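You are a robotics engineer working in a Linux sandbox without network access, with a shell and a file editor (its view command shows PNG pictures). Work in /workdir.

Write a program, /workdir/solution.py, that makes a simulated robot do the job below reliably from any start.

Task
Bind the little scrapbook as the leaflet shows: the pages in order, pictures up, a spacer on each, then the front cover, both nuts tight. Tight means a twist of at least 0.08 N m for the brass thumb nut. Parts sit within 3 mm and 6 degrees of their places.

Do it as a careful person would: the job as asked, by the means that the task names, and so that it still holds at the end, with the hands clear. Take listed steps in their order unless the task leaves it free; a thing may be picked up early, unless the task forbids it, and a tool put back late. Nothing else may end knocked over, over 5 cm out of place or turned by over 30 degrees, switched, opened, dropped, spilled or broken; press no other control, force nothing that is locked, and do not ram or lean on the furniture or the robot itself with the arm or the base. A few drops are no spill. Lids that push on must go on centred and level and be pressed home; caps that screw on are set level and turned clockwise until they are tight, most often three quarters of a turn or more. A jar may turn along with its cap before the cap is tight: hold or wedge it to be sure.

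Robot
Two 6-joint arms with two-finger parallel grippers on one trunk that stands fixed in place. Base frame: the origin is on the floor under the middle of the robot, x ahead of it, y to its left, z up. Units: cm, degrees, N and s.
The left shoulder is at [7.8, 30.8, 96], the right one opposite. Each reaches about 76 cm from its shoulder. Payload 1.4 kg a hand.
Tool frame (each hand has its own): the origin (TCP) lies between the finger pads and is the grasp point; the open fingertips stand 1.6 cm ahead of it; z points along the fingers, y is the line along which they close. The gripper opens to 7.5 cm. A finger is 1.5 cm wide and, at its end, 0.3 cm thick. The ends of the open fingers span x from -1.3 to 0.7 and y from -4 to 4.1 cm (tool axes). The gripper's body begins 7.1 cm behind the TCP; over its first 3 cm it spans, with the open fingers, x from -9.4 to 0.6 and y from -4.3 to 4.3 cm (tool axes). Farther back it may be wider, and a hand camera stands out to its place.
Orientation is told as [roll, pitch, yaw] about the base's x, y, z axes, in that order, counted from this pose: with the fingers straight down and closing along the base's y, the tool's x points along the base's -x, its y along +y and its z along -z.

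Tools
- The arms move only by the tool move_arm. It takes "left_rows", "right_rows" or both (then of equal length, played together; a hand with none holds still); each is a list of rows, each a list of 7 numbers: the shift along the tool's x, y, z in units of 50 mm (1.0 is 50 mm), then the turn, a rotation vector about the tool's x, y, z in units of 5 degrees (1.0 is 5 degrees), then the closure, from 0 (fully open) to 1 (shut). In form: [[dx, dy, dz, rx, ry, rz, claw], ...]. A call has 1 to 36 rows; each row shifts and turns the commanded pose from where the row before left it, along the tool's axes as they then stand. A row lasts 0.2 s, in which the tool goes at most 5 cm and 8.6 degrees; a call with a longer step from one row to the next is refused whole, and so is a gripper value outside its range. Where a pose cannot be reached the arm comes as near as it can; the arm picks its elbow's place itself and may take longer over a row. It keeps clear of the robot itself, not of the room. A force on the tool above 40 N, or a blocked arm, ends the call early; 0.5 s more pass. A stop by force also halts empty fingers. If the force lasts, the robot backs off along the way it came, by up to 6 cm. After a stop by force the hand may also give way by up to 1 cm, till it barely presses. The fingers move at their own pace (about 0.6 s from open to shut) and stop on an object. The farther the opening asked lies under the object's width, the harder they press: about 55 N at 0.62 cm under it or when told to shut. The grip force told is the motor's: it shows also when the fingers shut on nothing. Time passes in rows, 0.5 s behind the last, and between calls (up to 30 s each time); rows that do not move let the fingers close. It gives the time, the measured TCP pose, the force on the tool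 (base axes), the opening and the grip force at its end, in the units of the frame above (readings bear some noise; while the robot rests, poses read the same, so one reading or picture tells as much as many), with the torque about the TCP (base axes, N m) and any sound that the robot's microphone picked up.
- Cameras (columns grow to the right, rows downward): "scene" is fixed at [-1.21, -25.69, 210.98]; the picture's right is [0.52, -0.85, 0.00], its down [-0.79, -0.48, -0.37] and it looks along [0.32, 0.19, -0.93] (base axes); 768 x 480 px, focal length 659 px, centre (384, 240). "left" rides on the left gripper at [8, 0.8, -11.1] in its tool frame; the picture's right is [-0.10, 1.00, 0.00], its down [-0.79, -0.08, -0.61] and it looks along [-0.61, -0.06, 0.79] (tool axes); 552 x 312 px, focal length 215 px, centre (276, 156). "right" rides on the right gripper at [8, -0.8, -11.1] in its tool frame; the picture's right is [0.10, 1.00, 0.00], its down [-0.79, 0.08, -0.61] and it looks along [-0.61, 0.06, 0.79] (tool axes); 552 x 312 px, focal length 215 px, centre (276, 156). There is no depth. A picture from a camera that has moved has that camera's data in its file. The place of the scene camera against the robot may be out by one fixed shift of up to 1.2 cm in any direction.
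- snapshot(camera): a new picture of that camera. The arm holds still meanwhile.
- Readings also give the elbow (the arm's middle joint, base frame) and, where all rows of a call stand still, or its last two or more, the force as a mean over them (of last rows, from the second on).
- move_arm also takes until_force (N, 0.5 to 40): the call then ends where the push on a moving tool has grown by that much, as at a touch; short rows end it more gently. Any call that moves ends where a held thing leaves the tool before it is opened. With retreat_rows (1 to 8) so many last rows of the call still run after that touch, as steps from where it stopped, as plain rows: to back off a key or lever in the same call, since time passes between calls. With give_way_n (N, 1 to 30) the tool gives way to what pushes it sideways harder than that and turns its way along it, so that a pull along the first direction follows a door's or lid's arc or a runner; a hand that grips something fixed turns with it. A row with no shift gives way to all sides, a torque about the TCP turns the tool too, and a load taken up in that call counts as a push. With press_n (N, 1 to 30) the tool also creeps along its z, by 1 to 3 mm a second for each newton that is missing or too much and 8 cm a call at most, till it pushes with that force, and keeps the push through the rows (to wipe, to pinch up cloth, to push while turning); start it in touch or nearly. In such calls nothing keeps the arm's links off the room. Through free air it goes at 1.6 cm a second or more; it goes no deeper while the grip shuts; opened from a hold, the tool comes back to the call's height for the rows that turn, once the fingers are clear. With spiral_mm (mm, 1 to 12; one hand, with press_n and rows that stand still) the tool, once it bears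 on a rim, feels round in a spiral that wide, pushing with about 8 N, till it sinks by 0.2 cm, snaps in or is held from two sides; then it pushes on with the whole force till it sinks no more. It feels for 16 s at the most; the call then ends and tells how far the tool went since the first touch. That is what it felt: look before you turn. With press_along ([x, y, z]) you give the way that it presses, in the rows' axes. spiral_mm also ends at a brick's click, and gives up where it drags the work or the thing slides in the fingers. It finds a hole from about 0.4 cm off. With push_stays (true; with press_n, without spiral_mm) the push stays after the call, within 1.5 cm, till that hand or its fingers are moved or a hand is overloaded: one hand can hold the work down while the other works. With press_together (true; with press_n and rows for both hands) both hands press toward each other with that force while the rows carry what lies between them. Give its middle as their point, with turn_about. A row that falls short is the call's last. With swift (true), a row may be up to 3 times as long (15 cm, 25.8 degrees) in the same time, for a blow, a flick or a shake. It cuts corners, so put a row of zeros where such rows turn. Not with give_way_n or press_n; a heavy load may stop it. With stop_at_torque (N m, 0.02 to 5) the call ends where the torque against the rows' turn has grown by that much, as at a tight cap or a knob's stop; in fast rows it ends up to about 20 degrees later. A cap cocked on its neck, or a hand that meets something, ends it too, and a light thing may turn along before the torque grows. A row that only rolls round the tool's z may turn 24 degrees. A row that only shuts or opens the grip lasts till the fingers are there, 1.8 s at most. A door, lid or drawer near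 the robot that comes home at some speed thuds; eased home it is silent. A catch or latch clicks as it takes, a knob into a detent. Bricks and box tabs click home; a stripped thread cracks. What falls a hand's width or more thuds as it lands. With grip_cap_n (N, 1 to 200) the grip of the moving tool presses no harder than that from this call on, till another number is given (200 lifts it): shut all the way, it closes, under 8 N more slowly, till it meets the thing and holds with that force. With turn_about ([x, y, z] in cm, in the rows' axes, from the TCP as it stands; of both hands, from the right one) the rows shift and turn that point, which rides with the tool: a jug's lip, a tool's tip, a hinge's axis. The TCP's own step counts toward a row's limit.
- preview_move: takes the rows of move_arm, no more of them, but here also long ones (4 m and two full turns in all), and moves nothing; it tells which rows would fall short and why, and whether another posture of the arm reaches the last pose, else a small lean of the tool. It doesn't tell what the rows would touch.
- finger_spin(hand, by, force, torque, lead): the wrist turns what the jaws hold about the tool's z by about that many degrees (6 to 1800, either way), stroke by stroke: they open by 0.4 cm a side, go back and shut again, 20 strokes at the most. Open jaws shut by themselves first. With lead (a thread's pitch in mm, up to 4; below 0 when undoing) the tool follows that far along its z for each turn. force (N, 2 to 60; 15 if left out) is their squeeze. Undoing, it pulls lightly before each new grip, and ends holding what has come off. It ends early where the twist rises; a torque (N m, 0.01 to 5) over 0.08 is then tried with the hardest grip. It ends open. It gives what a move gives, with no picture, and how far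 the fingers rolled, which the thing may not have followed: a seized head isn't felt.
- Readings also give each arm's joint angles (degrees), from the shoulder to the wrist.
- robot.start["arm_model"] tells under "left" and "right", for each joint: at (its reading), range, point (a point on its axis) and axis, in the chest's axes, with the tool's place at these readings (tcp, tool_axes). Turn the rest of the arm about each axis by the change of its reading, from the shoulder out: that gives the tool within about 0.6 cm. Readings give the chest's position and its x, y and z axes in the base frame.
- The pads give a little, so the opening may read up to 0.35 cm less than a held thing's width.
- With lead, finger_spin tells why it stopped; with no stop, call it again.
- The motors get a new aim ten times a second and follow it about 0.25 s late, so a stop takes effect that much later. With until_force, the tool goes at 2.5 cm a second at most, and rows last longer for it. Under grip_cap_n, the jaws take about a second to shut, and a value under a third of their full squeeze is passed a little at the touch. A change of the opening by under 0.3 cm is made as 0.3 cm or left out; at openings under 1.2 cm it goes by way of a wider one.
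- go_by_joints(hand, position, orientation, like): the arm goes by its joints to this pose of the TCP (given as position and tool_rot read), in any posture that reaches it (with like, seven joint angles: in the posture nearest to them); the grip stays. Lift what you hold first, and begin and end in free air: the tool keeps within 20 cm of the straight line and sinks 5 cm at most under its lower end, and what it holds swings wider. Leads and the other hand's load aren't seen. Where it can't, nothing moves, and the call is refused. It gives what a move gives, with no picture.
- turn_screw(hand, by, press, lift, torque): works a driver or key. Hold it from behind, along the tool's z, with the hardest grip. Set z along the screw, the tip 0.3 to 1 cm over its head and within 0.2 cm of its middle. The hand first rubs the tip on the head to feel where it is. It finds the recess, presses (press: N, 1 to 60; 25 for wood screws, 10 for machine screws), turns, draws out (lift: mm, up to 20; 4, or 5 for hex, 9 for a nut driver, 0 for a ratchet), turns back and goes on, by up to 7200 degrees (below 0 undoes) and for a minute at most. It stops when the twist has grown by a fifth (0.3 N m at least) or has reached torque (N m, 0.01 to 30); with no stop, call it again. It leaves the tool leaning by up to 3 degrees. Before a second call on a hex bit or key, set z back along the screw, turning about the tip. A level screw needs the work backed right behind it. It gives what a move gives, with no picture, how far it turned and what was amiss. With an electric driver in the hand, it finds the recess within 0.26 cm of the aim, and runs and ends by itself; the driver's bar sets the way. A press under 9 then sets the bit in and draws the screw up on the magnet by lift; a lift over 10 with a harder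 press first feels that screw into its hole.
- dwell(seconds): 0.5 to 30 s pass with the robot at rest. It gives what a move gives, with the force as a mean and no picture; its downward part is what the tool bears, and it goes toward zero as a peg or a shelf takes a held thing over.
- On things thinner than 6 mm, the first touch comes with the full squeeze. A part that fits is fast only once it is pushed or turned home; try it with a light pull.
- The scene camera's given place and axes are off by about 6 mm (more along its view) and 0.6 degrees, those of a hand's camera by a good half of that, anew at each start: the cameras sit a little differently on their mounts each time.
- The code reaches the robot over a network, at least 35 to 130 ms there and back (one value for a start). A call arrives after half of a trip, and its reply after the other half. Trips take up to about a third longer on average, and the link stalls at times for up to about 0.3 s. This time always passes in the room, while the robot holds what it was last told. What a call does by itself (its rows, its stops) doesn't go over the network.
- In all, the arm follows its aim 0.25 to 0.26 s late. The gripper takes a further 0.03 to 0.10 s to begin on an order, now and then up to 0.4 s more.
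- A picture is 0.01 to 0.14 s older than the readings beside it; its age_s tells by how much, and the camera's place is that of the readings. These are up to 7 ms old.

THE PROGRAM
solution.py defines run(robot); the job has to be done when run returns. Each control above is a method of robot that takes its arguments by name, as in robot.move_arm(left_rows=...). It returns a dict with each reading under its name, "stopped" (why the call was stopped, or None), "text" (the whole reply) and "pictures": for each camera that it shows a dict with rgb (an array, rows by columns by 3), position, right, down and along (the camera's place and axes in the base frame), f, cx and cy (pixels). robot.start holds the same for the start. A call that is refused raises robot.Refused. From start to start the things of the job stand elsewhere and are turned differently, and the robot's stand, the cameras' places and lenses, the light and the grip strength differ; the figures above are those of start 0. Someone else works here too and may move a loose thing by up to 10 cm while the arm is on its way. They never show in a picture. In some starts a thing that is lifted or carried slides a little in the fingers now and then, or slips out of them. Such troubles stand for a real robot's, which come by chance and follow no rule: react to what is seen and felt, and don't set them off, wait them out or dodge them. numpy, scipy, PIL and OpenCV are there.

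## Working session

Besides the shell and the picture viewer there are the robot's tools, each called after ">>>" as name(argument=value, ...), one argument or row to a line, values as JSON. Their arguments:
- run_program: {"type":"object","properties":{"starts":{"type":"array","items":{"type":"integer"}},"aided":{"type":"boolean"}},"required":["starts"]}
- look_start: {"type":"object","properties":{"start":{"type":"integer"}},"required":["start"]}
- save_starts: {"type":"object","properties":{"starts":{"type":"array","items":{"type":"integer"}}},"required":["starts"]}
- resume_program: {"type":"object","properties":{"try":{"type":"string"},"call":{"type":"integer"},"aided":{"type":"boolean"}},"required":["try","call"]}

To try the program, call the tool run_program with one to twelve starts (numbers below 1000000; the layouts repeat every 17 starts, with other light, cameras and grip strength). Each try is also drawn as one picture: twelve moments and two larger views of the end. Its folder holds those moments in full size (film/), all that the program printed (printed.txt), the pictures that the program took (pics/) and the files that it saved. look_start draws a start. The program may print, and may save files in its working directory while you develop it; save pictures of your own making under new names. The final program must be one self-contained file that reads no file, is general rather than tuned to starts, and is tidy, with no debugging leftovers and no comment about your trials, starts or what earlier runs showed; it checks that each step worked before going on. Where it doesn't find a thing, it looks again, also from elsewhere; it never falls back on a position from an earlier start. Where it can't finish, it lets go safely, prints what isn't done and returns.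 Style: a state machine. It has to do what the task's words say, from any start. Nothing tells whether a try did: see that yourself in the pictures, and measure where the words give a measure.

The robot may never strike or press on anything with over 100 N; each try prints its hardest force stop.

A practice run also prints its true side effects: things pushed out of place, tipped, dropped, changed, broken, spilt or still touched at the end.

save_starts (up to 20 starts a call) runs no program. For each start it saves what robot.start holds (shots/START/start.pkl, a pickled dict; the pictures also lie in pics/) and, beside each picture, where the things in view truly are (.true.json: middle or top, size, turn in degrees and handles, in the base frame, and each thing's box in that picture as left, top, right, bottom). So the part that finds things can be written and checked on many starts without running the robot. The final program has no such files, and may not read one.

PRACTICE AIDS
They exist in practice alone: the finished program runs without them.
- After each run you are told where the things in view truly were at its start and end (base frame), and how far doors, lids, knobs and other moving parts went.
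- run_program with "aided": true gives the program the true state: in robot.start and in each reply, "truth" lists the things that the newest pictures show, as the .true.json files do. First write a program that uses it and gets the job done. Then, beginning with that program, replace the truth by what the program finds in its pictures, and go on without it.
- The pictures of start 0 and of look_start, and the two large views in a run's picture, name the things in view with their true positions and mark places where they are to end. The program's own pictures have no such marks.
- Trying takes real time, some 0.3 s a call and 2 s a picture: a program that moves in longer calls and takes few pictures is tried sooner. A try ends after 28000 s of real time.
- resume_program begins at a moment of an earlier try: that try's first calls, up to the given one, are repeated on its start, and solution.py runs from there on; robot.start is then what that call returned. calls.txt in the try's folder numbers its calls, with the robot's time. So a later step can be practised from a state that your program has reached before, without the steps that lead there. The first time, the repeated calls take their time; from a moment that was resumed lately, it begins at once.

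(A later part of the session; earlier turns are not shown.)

```bash
cd /workdir && wc -l src/*.py && cat dev/build.sh dev/wrap.py dev/x.py
```

```text
   82 src/a_geom.py
   79 src/b_belief.py
  194 src/c_models.py
  232 src/d_vision.py
  188 src/e_arm.py
  245 src/f_scene.py
  114 src/g_plan.py
  225 src/h_job.py
 1359 total
#!/bin/bash
# build.sh [extra.py] : development build
cd /workdir; cat src/*.py $1 dev/wrap.py > solution.py; python -m py_compile solution.py && wc -l solution.py


# ================= development wrapper (not part of the final program)
import pickle, time, traceback, io, os
_LOG = []; _NOTES = []; _T = [0.0]; _JOB = [None]; _STATES = {}; _BASE = [0]
def _fmt(w):
    if isinstance(w, np.ndarray):
        if w.shape == (4, 4): w = np.r_[w[:3, 3], np.degrees(Rotation.from_matrix(w[:3, :3]).as_rotvec())]
        return '[' + ' '.join(f'{x:.2f}' for x in w.ravel()) + ']'
    if isinstance(w, (float, np.floating)): return f'{w:.2f}'
    return str(w)
def _shapes(scene):
    return [b.shape for b in scene.fixture + scene.parts + [f for a in scene.arms for f in a.fingers + [a.palm]]]
def _dump(job):
    ids = {id(s): i for i, s in enumerate(_shapes(job.scene))}
    class P(pickle.Pickler):
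        def persistent_id(s, o):
            if o is job.robot: return ('robot', 0)
            if isinstance(o, type) and globals().get(o.__name__) is o and o.__module__ == Job.__module__: return ('cls', o.__name__)
            if id(o) in ids: return ('shape', ids[id(o)])
            if isinstance(o, np.ndarray) and o.dtype == np.uint8 and o.ndim == 3: return ('none', 0)
    f = io.BytesIO(); P(f).dump(job); return f.getvalue()
def _load(data, robot, first):
    class R: start = first
    shapes = _shapes(Scene(R))
    class U(pickle.Unpickler):
        def persistent_load(s, p):
            return dict(robot=lambda: robot, cls=lambda: globals()[p[1]], shape=lambda: shapes[p[1]], none=lambda: None)[p[0]]()
    job = U(io.BytesIO(data)).load()
    fresh = Job(R)
    for old, new in [(job, fresh), (job.scene, fresh.scene), *zip(job.scene.arms, fresh.scene.arms), *zip(job.scene.parts, fresh.scene.parts)]:
        for k, v in new.__dict__.items(): old.__dict__.setdefault(k, v)
    return job
def note(*words):
    call = _BASE[0] + len(_LOG) - 1
    if words[0] == 'STATE' and _JOB[0] is not None: _STATES[call] = _dump(_JOB[0])
    _NOTES.append(f'{call} {_T[0]:.0f}s ' + ' '.join(_fmt(w) for w in words))
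class _Logged:
    def __init__(s, robot):
        s.r, s.start, s.Refused = robot, robot.start, robot.Refused
        _LOG.append(dict(name='start', args={}, res=robot.start))
    def __getattr__(s, n):
        def f(**k):
            try: r = getattr(s.r, n)(**k)
            except s.Refused as e:
                _LOG.append(dict(name=n, args=k, res=None, refused=str(e))); note('REFUSED', n, str(e)[:200]); raise
            _T[0] = r.get('time_s', _T[0])
            _LOG.append(dict(name=n, args=k, res=r)); return r
        return f
def run(robot):
    t = time.time(); live = type(robot).__name__ != 'Replay'; first = robot.start
    try:
        logged = _Logged(robot); resume = globals().get('RESUME')
        if resume:
            saved = pickle.load(open(f'/workdir/runs/{resume[0]}/states.pkl', 'rb')); first = saved['first']
            _JOB[0] = _load(saved[resume[1]], logged, first); _BASE[0] = resume[1]
        else: _JOB[0] = Job(logged)
        globals().get('experiment', Job.run)(_JOB[0])
    except Exception:
        _NOTES.append(traceback.format_exc()); print(traceback.format_exc()[-600:])
    finally:
        if live:
            for entry in _LOG[1:]:
                for picture in ((entry['res'] or {}).get('pictures') or {}).values():
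                    picture['rgb'] = cv2.imencode('.png', picture['rgb'])[1]
            pickle.dump(_LOG, open('log.pkl', 'wb')); open('notes.txt', 'w').write('\n'.join(_NOTES) + '\n')
            pickle.dump(dict(_STATES, first=first), open('states.pkl', 'wb'))
            print('real', round(time.time() - t), 'sim', _T[0], 'calls', len(_LOG), 'todo', len(_JOB[0].todo), 'setbacks', sum('SETBACK' in n for n in _NOTES))
RESUME = ('014_start12', 306)
def F(arm): return np.r_[arm.reply[arm.name + '_contact_force'], arm.reply[arm.name + '_wrist_torque']]
def truth(job):
    things = _LOG[-1]['res'].get('truth') or []
    if isinstance(things, dict): things = things['things']
    nut = [t for t in things if 'nut' in t['name']]
    nut = max(nut, key=lambda t: t['centre'][2]) if nut else None
    back = [t['centre'] for t in things if 'back' in t['name']]
    return nut and ('T', nut['centre'], nut['yaw'], nut['tilt'], back)
def experiment(job):
    scene = job.scene; arm = scene.arms[1]; job.use(arm); lean = 16; post = HOLES[0]
    for p in scene.parts[-2:]: p.forget()
    job.scan(apply(scene.board.pose, (2, -33, -1)), 24)
    part = job.part = [p for p in scene.parts if p.name == 'nut' and p.known][0]
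    grip = nut_grip(10, lean)
    arm.travel(raised(part.pose @ grip, 4), TRAVEL_HEIGHT, NUT_OPENING + 1); arm.reset_aim(); job.look(); note('over', part.frame.local, part.match)
    for _ in range(4):
        arm.approach(raised(part.pose @ grip, 1.3)); job.look()
        miss = change_between(arm.pose, raised(part.pose @ grip, 1.3)); note('hover', miss[:3], part.match, part.frame.local)
        if np.linalg.norm(miss[:3]) < 0.15: break
    for _ in range(3):
        arm.shift(change_between(arm.pose, part.pose @ grip)[2] * np.eye(6)[2], 4); job.look()
        miss = change_between(arm.pose, part.pose @ grip); note('down', miss[:3], part.match)
        if miss[2] > -0.12: break
    arm.set_opening(0, 45); part.frame.loosen((0.1, 0.1, 0.01), 0); job.look(); note('shut', arm.width, part.frame.local, part.match, truth(job))
    part.frame.hand_to(arm); arm.shift(np.r_[0, 0, 2.6, 0, 0, 0], 4); job.look(); note('lifted', inv(part.frame.local) @ inv(grip), part.match, truth(job), np.sqrt(np.diag(scene.belief.cov)[part.frame.slot]))
    held = part.frame.local; part.forget(); job.part = None
    hold = pose(turn(Z, -10)) @ inv(held)
    obstacles = Obstacles(scene, part); obstacles.high[(obstacles.high[:, 2] > 3.3) & (obstacles.high[:, 2] < 4), 2] = 0
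    first, last = plan_stroke(scene, obstacles, arm, post, hold, 8); first = min(first, last + 140); note('stroke', first, last)
    def tool_for(side, height): return scene.book.pose @ pose(turn(Z, side - 10), post + height * Z) @ inv(held)
    def look(tag):
        scene.look(arm); place = inv(scene.book.pose) @ arm.pose @ held; o = place[:3, 3] - post
        note(tag, o, tilt(place), F(arm), truth(job)); return o
    arm.travel(tool_for(first, POST_TOP + 2), TRAVEL_HEIGHT); arm.reset_aim(); look('above')
    for attempt in range(10):
        arm.approach(tool_for(first, POST_TOP + 0.35)); o = look('align')
        if np.hypot(*o[:2]) < 0.05 + 0.005 * attempt and 0.05 < o[2] - POST_TOP < 0.6: break
    for k in range(3):
        arm.shift(np.r_[0, 0, -0.5, 0, 0, 0], 3); look('press')
    job.first, job.last, job.post, job.lean, job.held = first, last, post, lean, held
    note('STATE', 'set', first, last)
    centre = apply(scene.book.pose, post)
    for k in range(4):
        here = arm.pose; start = arm.joints_for(here)
        about = lambda a: pose(at=centre) @ pose(turn(Z, a)) @ pose(at=-centre) @ here
        arm.play([arm.aim + arm.joints_for(about(-a)) - start for a in np.linspace(0, (first - last) / 4, 6)[1:]])
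        look('turn')
    note('STATE', 'turned', first, last)
    arm.set_opening(NUT_OPENING); look('open')
    arm.shift(np.r_[0, 0, 3, 0, 0, 0], 4); look('up')
```

```bash
cd /workdir && cat src/a_geom.py src/b_belief.py src/c_models.py
```

```text
"""Binds the little scrapbook: four pages with a spacer on each, the front cover, two thumb nuts.

The hand cameras find everything. Models of the things are fitted to the edges in each picture,
and one Kalman filter holds the poses of the things together with the errors of the arms' readings.
A state machine picks, threads and screws, and checks each step in a picture before it goes on.
Units are cm and degrees; the turns inside pose changes are radians.
"""
import itertools

import cv2
import numpy as np
from scipy.linalg import block_diag
from scipy.ndimage import gaussian_filter1d
from scipy.spatial import ConvexHull
from scipy.spatial.transform import Rotation

# ---------------------------------------------------------------- geometry

X, Y, Z = np.eye(3)
FINGERS_DOWN = np.diag([-1.0, 1.0, -1.0])


def rotation(vector):
    return cv2.Rodrigues(np.asarray(vector, float))[0]


def turn(axis, degrees):
    return rotation(np.radians(degrees) * np.asarray(axis, float))


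def pose(rot=np.eye(3), at=(0, 0, 0)):
    matrix = np.eye(4)
    matrix[:3, :3], matrix[:3, 3] = rot, at
    return matrix


def inv(matrix):
    return pose(matrix[:3, :3].T, -matrix[:3, :3].T @ matrix[:3, 3])


def apply(matrix, points):
    return np.asarray(points, float) @ matrix[:3, :3].T + matrix[:3, 3]


def raised(matrix, height):
    return pose(at=height * Z) @ matrix


def nudge(matrix, change):
    """The pose shifted by change[:3] and turned by change[3:] about its own origin."""
    return pose(rotation(change[3:]) @ matrix[:3, :3], matrix[:3, 3] + change[:3])


def change_between(start, end):
    """The change that nudges start into end."""
    return np.r_[end[:3, 3] - start[:3, 3], Rotation.from_matrix(end[:3, :3] @ start[:3, :3].T).as_rotvec()]


def carried_to(lever):
    """Turns a change told at one point into the same motion told at the point + lever."""
    matrix = np.eye(6)
    matrix[:3, 3:] = np.cross(np.eye(3), lever).T
    return matrix


def heading(matrix):
    return np.degrees(np.arctan2(matrix[1, 0], matrix[0, 0]))


def tilt(matrix):
    return np.degrees(np.arccos(np.clip(matrix[2, 2], -1, 1)))


def unit(vectors):
    return vectors / np.maximum(np.linalg.norm(vectors, axis=-1, keepdims=True), 1e-9)


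def spread(shift, degrees):
    """Six standard deviations of a pose, from one or three each for its place and its turn."""
    return np.r_[np.broadcast_to(shift, 3), np.radians(np.broadcast_to(degrees, 3))]


# ---------------------------------------------------------------- belief

class Belief:
    """Mean and covariance of all that is estimated, in blocks of six numbers."""

    def __init__(self):
        self.mean, self.cov = np.zeros(0), np.zeros((0, 0))

    @property
    def state(self):
        return self.mean.copy(), self.cov.copy()

    @state.setter
    def state(self, state):
        self.mean, self.cov = (array.copy() for array in state)

    def add(self, deviations):
        self.mean = np.r_[self.mean, np.zeros(6)]
        self.cov = block_diag(self.cov, np.diag(np.square(deviations)))
        return slice(len(self.mean) - 6, len(self.mean))

    def loosen(self, slot, deviations):
        self.cov[slot, slot] += np.diag(np.square(deviations))

    def fade(self, slot, keep, deviations):
        """Keeps a share of what is known of a block and lets the rest go back to the given spread."""
        self.mean[slot] *= keep
        self.cov[slot] *= keep
        self.cov[:, slot] *= keep
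        self.loosen(slot, np.sqrt(1 - keep ** 2) * deviations)

    def tell(self, index, value, deviation):
        """Takes in a measurement of one number."""
        gain = self.cov[index] / (self.cov[index, index] + deviation ** 2)
        self.mean = self.mean + gain * (value - self.mean[index])
        self.cov = self.cov - np.outer(gain, self.cov[index])


class Frame:
    """An uncertain pose, told against a parent frame or, without one, against the robot's base."""

    def __init__(self, belief, parent=None, anchor=np.eye(4), deviations=np.zeros(6)):
        self.belief, self.parent, self.anchor = belief, parent, anchor
        self.slot = belief.add(deviations)

    @property
    def local(self):
        return nudge(self.anchor, self.belief.mean[self.slot])

    @property
    def pose(self):
        return self.parent.pose @ self.local if self.parent else self.local

    def motion(self, point):
        """How the frame moves, told at a point in base axes, as the belief's numbers change."""
        rows = self.parent.motion(point) if self.parent else np.zeros((6, len(self.belief.mean)))
        axes = self.parent.pose[:3, :3] if self.parent else np.eye(3)
        rows[:, self.slot] += carried_to(point - self.pose[:3, 3]) @ np.kron(np.eye(2), axes)
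        return rows

    def put(self, parent, local, deviations):
        """Forgets where the frame was and sets it anew."""
        self.parent, self.anchor = parent, local
        self.belief.fade(self.slot, 0, deviations)

    def hand_to(self, parent):
        """Keeps the frame where it is, but lets it ride with another parent from now on."""
        here = self.pose
        mix = np.eye(len(self.belief.mean))
        mix[self.slot] = np.kron(np.eye(2), parent.pose[:3, :3].T) @ (
            self.motion(here[:3, 3]) - parent.motion(here[:3, 3]))
        self.belief.cov = mix @ self.belief.cov @ mix.T
        self.parent, self.anchor = parent, inv(parent.pose) @ here
        self.belief.mean[self.slot] = 0

    def loosen(self, shift, degrees):
        self.belief.loosen(self.slot, spread(shift, degrees))


# ---------------------------------------------------------------- models
# A flat part has its origin under the middle between its holes, and y points to its hole end.

UNKNOWN = (np.nan,) * 3
COLOURS = dict(board=(68, 85, 71), table=(130, 110, 88), wood=(155, 127, 87), cradle=(123, 98, 68),
               cover=(110, 66, 42), white=(180, 174, 167), gold=(200, 168, 100), brass=(85, 60, 20),
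               blue=(95, 122, 150), yellow=(190, 163, 78), green=(116, 145, 106), pink=(175, 120, 128),
               spacer=(108, 102, 98), finger=(36, 36, 33))
HOLES = np.array([[-1.8, 0, 0], [1.8, 0, 0]])
HOLE_RADIUS, POST_RADIUS, POST_TOP, BACK_TOP = 0.3, 0.24, 3.5, 0.4
NUT_RADIUS, NUT_HEIGHT = 0.81, 1.0
BOARD = (-17.5, 12.5, -42.7, 33.3)
REST_LEVEL, BOARD_LEVEL, TABLE_LEVEL = 0.0, -1.0, -1.9
BOOK_HEIGHT = 75.4


class Solid:
    """A convex solid, perhaps with upright holes and with rectangles printed on its level faces."""

    def __init__(self, corners, colour, holes=(), prints=(), shade=0.8):
        self.corners = np.array(corners, float)
        faces = np.unique(ConvexHull(self.corners).equations.round(7), axis=0)
        self.normals, self.offsets = faces[:, :3], -faces[:, 3]
        self.colour, self.holes, self.prints, self.shade = np.array(colour, float), holes, prints, shade

    def span(self, origin, rays):
        """Where the rays enter and leave, and by which face they enter."""
        rate = rays @ self.normals.T
        rate[rate == 0] = 1e-12
        reach = (self.offsets - self.normals @ origin) / rate
        entries = np.where(rate < 0, reach, -np.inf)
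        return entries.max(1), np.where(rate > 0, reach, np.inf).min(1), entries.argmax(1)

    def cast(self, origin, rays):
        """Which rays hit, at what depth, and the colour there."""
        near, far, face = self.span(origin, rays)
        hit = np.flatnonzero((near < far) & (near > 0))
        entry, leave = (origin + depth[hit, None] * rays[hit] for depth in (near, far))
        level, stopped = np.abs(self.normals[face[hit], 2]) > 0.9, np.ones(len(hit), bool)
        colour = np.tile(self.colour, (len(hit), 1))
        for (x0, x1, y0, y1), ink in self.prints:
            colour[level & (entry[:, 0] > x0) & (entry[:, 0] < x1) & (entry[:, 1] > y0) & (entry[:, 1] < y1)] = ink
        for middle in self.holes:
            enters, leaves = (np.hypot(*(points - middle)[:, :2].T) < HOLE_RADIUS for points in (entry, leave))
            stopped &= ~(enters & leaves)
            level &= ~enters
        colour[~level] *= self.shade
        return hit[stopped], near[hit][stopped], colour[stopped]


def block(x0, x1, y0, y1, z0, z1, colour, **more):
    return Solid(list(itertools.product((x0, x1), (y0, y1), (z0, z1))), colour, **more)


def rod(middle, radius, z0, z1, colour, **more):
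    return Solid(np.vstack([ring(middle + z * Z, radius * 1.005, 24)[:, :3] for z in (z0, z1)]), colour, **more)


def line(start, end, count):
    """Edge points along a line, each with its direction."""
    start, end = np.array(start, float), np.array(end, float)
    return np.c_[start + (np.arange(count)[:, None] + 0.5) / count * (end - start),
                 np.tile(unit(end - start), (count, 1))]


def outline(x0, x1, y0, y1, z, gap=0.55):
    corners = np.array([(x0, y0, z), (x1, y0, z), (x1, y1, z), (x0, y1, z), (x0, y0, z)])
    return np.vstack([line(a, b, int(np.ceil(np.linalg.norm(b - a) / gap))) for a, b in zip(corners, corners[1:])])


def ring(middle, radius, count):
    angle = np.linspace(0, 2 * np.pi, count, endpoint=False)
    out = np.c_[np.cos(angle), np.sin(angle), 0 * angle]
    return np.c_[middle + radius * out, np.cross(Z, out)]


def inset(rectangle, by):
    return tuple(np.add(rectangle, (by, -by, by, -by)))


class Shape:
    """Solids, the edges worth measuring on them, and upright rods whose flanks count as edges too."""

    def __init__(self, colour, solids, edges=(), rods=(), thickness=0.0, shiny=False):
        self.colour, self.solids, self.rods = np.array(colour, float), solids, rods
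        self.fixed_edges, self.thickness, self.shiny = np.vstack([np.zeros((0, 6)), *edges]), thickness, shiny
        corners = np.vstack([solid.corners for solid in solids])
        self.low, self.high = corners.min(0), corners.max(0)
        self.middle, self.round = (self.low + self.high) / 2, bool(rods)
        self.bounds = block(*np.c_[self.low - 0.01, self.high + 0.01].ravel(), UNKNOWN)

    def edges(self, eye):
        edges = [self.fixed_edges]
        for middle, radius, z0, z1, count in self.rods:
            toward = (eye - middle) * (1, 1, 0)
            near = min(radius / np.linalg.norm(toward), 1)
            for side in (-1, 1):
                foot = middle + radius * (near * unit(toward) + side * np.sqrt(1 - near ** 2) * np.cross(Z, unit(toward)))
                edges.append(line(foot + z0 * Z, foot + z1 * Z, count))
        return np.vstack(edges)


def hole_rims(z):
    return [ring(middle + z * Z, HOLE_RADIUS, 10) for middle in HOLES]


def page_shape(colour):
    strip, leaf, frame = (-2.8, 2.8, -1.2, 0.9), (-2.8, 2.8, -10.3, -1.2), (-2.22, 2.22, -9.38, -2.14)
    return Shape(colour, [block(*strip, 0, 0.2, colour, holes=HOLES),
                          block(*leaf, 0, 0.5, colour, prints=[(frame, COLOURS['white']), (inset(frame, 0.2), UNKNOWN)])],
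                 [outline(*strip, 0.2, 0.45), outline(*strip, 0, 0.45), outline(*leaf, 0.5), outline(*frame, 0.5), *hole_rims(0.2)], thickness=0.2)


def spacer_shape():
    strip = (-2.8, 2.8, -0.85, 0.85)
    return Shape(COLOURS['spacer'], [block(*strip, 0, 0.3, COLOURS['spacer'], holes=HOLES)],
                 [outline(*strip, 0.3, 0.35), outline(*strip, 0, 0.35), *hole_rims(0.3)], thickness=0.3)


def front_shape():
    brown, cover, frame = COLOURS['cover'], (-2.9, 2.9, -10.5, 1.0), (-1.645, 1.645, -9.14, -2.65)
    prints = [(frame, COLOURS['gold']), (inset(frame, 0.1), brown), ((-2.9, 2.9, -1.14, -1.08), np.multiply(brown, 0.5))]
    return Shape(brown, [block(*cover, 0, 0.4, brown, holes=HOLES, prints=prints)],
                 [outline(*cover, 0.4), outline(*cover, 0), outline(*frame, 0.4), line((-2.9, -1.08, 0.4), (2.9, -1.08, 0.4), 10),
                  *hole_rims(0.4)], thickness=0.4)


def nut_shape():
    centre = np.zeros(3)
    return Shape(COLOURS['brass'], [rod(centre, NUT_RADIUS, 0.05, NUT_HEIGHT, COLOURS['brass'], shade=0.6)],
                 [ring(0.05 * Z, NUT_RADIUS, 24), ring(NUT_HEIGHT * Z, NUT_RADIUS, 24)],
                 rods=[(centre, NUT_RADIUS, 0.15, NUT_HEIGHT - 0.1, 4)], thickness=NUT_HEIGHT)


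def back_shape():
    cover, sheet = (-2.9, 2.9, -10.5, 1.0), (-2.627, 2.627, -10.238, -1.09)
    return Shape(COLOURS['white'], [block(*cover, 0, BACK_TOP, COLOURS['cover'], prints=[(sheet, COLOURS['white'])])],
                 [outline(*cover, BACK_TOP), outline(*sheet, BACK_TOP)])


def cradle_shape():
    cradle = (-3.4, 3.4, -11.0, 1.5)
    solids, edges = [block(*cradle, BOARD_LEVEL, 0, COLOURS['cradle'])], [outline(*cradle, 0)]
    for x, y, (wide, long) in itertools.product(cradle[:2], cradle[2:], ((2.14, 0.435), (0.435, 2.14))):
        stop = (*sorted((x, x - np.sign(x) * wide)), *sorted((y, y - np.sign(y) * long)))
        solids.append(block(*stop, 0, 0.3, COLOURS['wood']))
        edges.append(outline(*stop, 0.3))
    return Shape(COLOURS['cradle'], solids, edges)


def posts_shape():
    top = POST_TOP - 0.08
    return Shape(COLOURS['brass'], [rod(foot, POST_RADIUS, BACK_TOP, top, COLOURS['brass'], shade=1) for foot in HOLES],
                 [ring(foot + top * Z, POST_RADIUS, 8) for foot in HOLES],
                 rods=[(foot, POST_RADIUS, BACK_TOP + 0.2, top - 0.1, 10) for foot in HOLES], shiny=True)


def board_shape():
    """The work board that carries the cradle, and the table round it."""
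    return Shape(COLOURS['board'],
                 [block(*BOARD, TABLE_LEVEL, BOARD_LEVEL, COLOURS['wood'], prints=[(BOARD, COLOURS['board'])]),
                  block(*inset(BOARD, -20), TABLE_LEVEL - 1, TABLE_LEVEL, COLOURS['table'])],
                 [outline(*BOARD, BOARD_LEVEL, 1.5)])


def finger_shape(side):
    """One finger, with its pad in the plane y = 0 of the tool's axes."""
    tip = np.array([(0.7, 0, 1.25), (0.25, 0, 1.68), (-0.5, 0, 1.68), (-4.4, 0, -2.4), (0.7, 0, -2.4),
                    (0.7, 0.14, 1.25), (0.7, 0.95, -2.4), (-4.4, 0.95, -2.4)]) * (1, side, 1)
    root = np.array([(0.9, -0.1, -1.6), (-3.9, -0.1, -1.6), (0.9, 1.0, -1.6), (-3.9, 1.0, -1.6),
                     (1.2, -0.1, -7), (-9.4, -0.1, -7), (1.2, 2.8, -7), (-9.4, 2.8, -7)]) * (1, side, 1)
    return Shape(COLOURS['finger'], [Solid(tip, COLOURS['finger'], shade=1), Solid(root, UNKNOWN)],
                 [line(tip[a], tip[b], count) for a, b, count in ((0, 1, 3), (1, 2, 3), (2, 3, 24), (5, 6, 20))])


def palm_shape():
    return Shape(UNKNOWN, [block(-10, 1.2, -7, 7, -10, -5.2, UNKNOWN), block(-9, 1.2, -4.5, 4.5, -22, -10, UNKNOWN)])


class Body:
    """A shape that rides with a frame."""

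    def __init__(self, name, shape, frame, offset=np.eye(4)):
        self.name, self.shape, self.frame, self.offset = name, shape, frame, offset

    @property
    def pose(self):
        return self.frame.pose @ self.offset

    @property
    def middle(self):
        return apply(self.pose, self.shape.middle)
```

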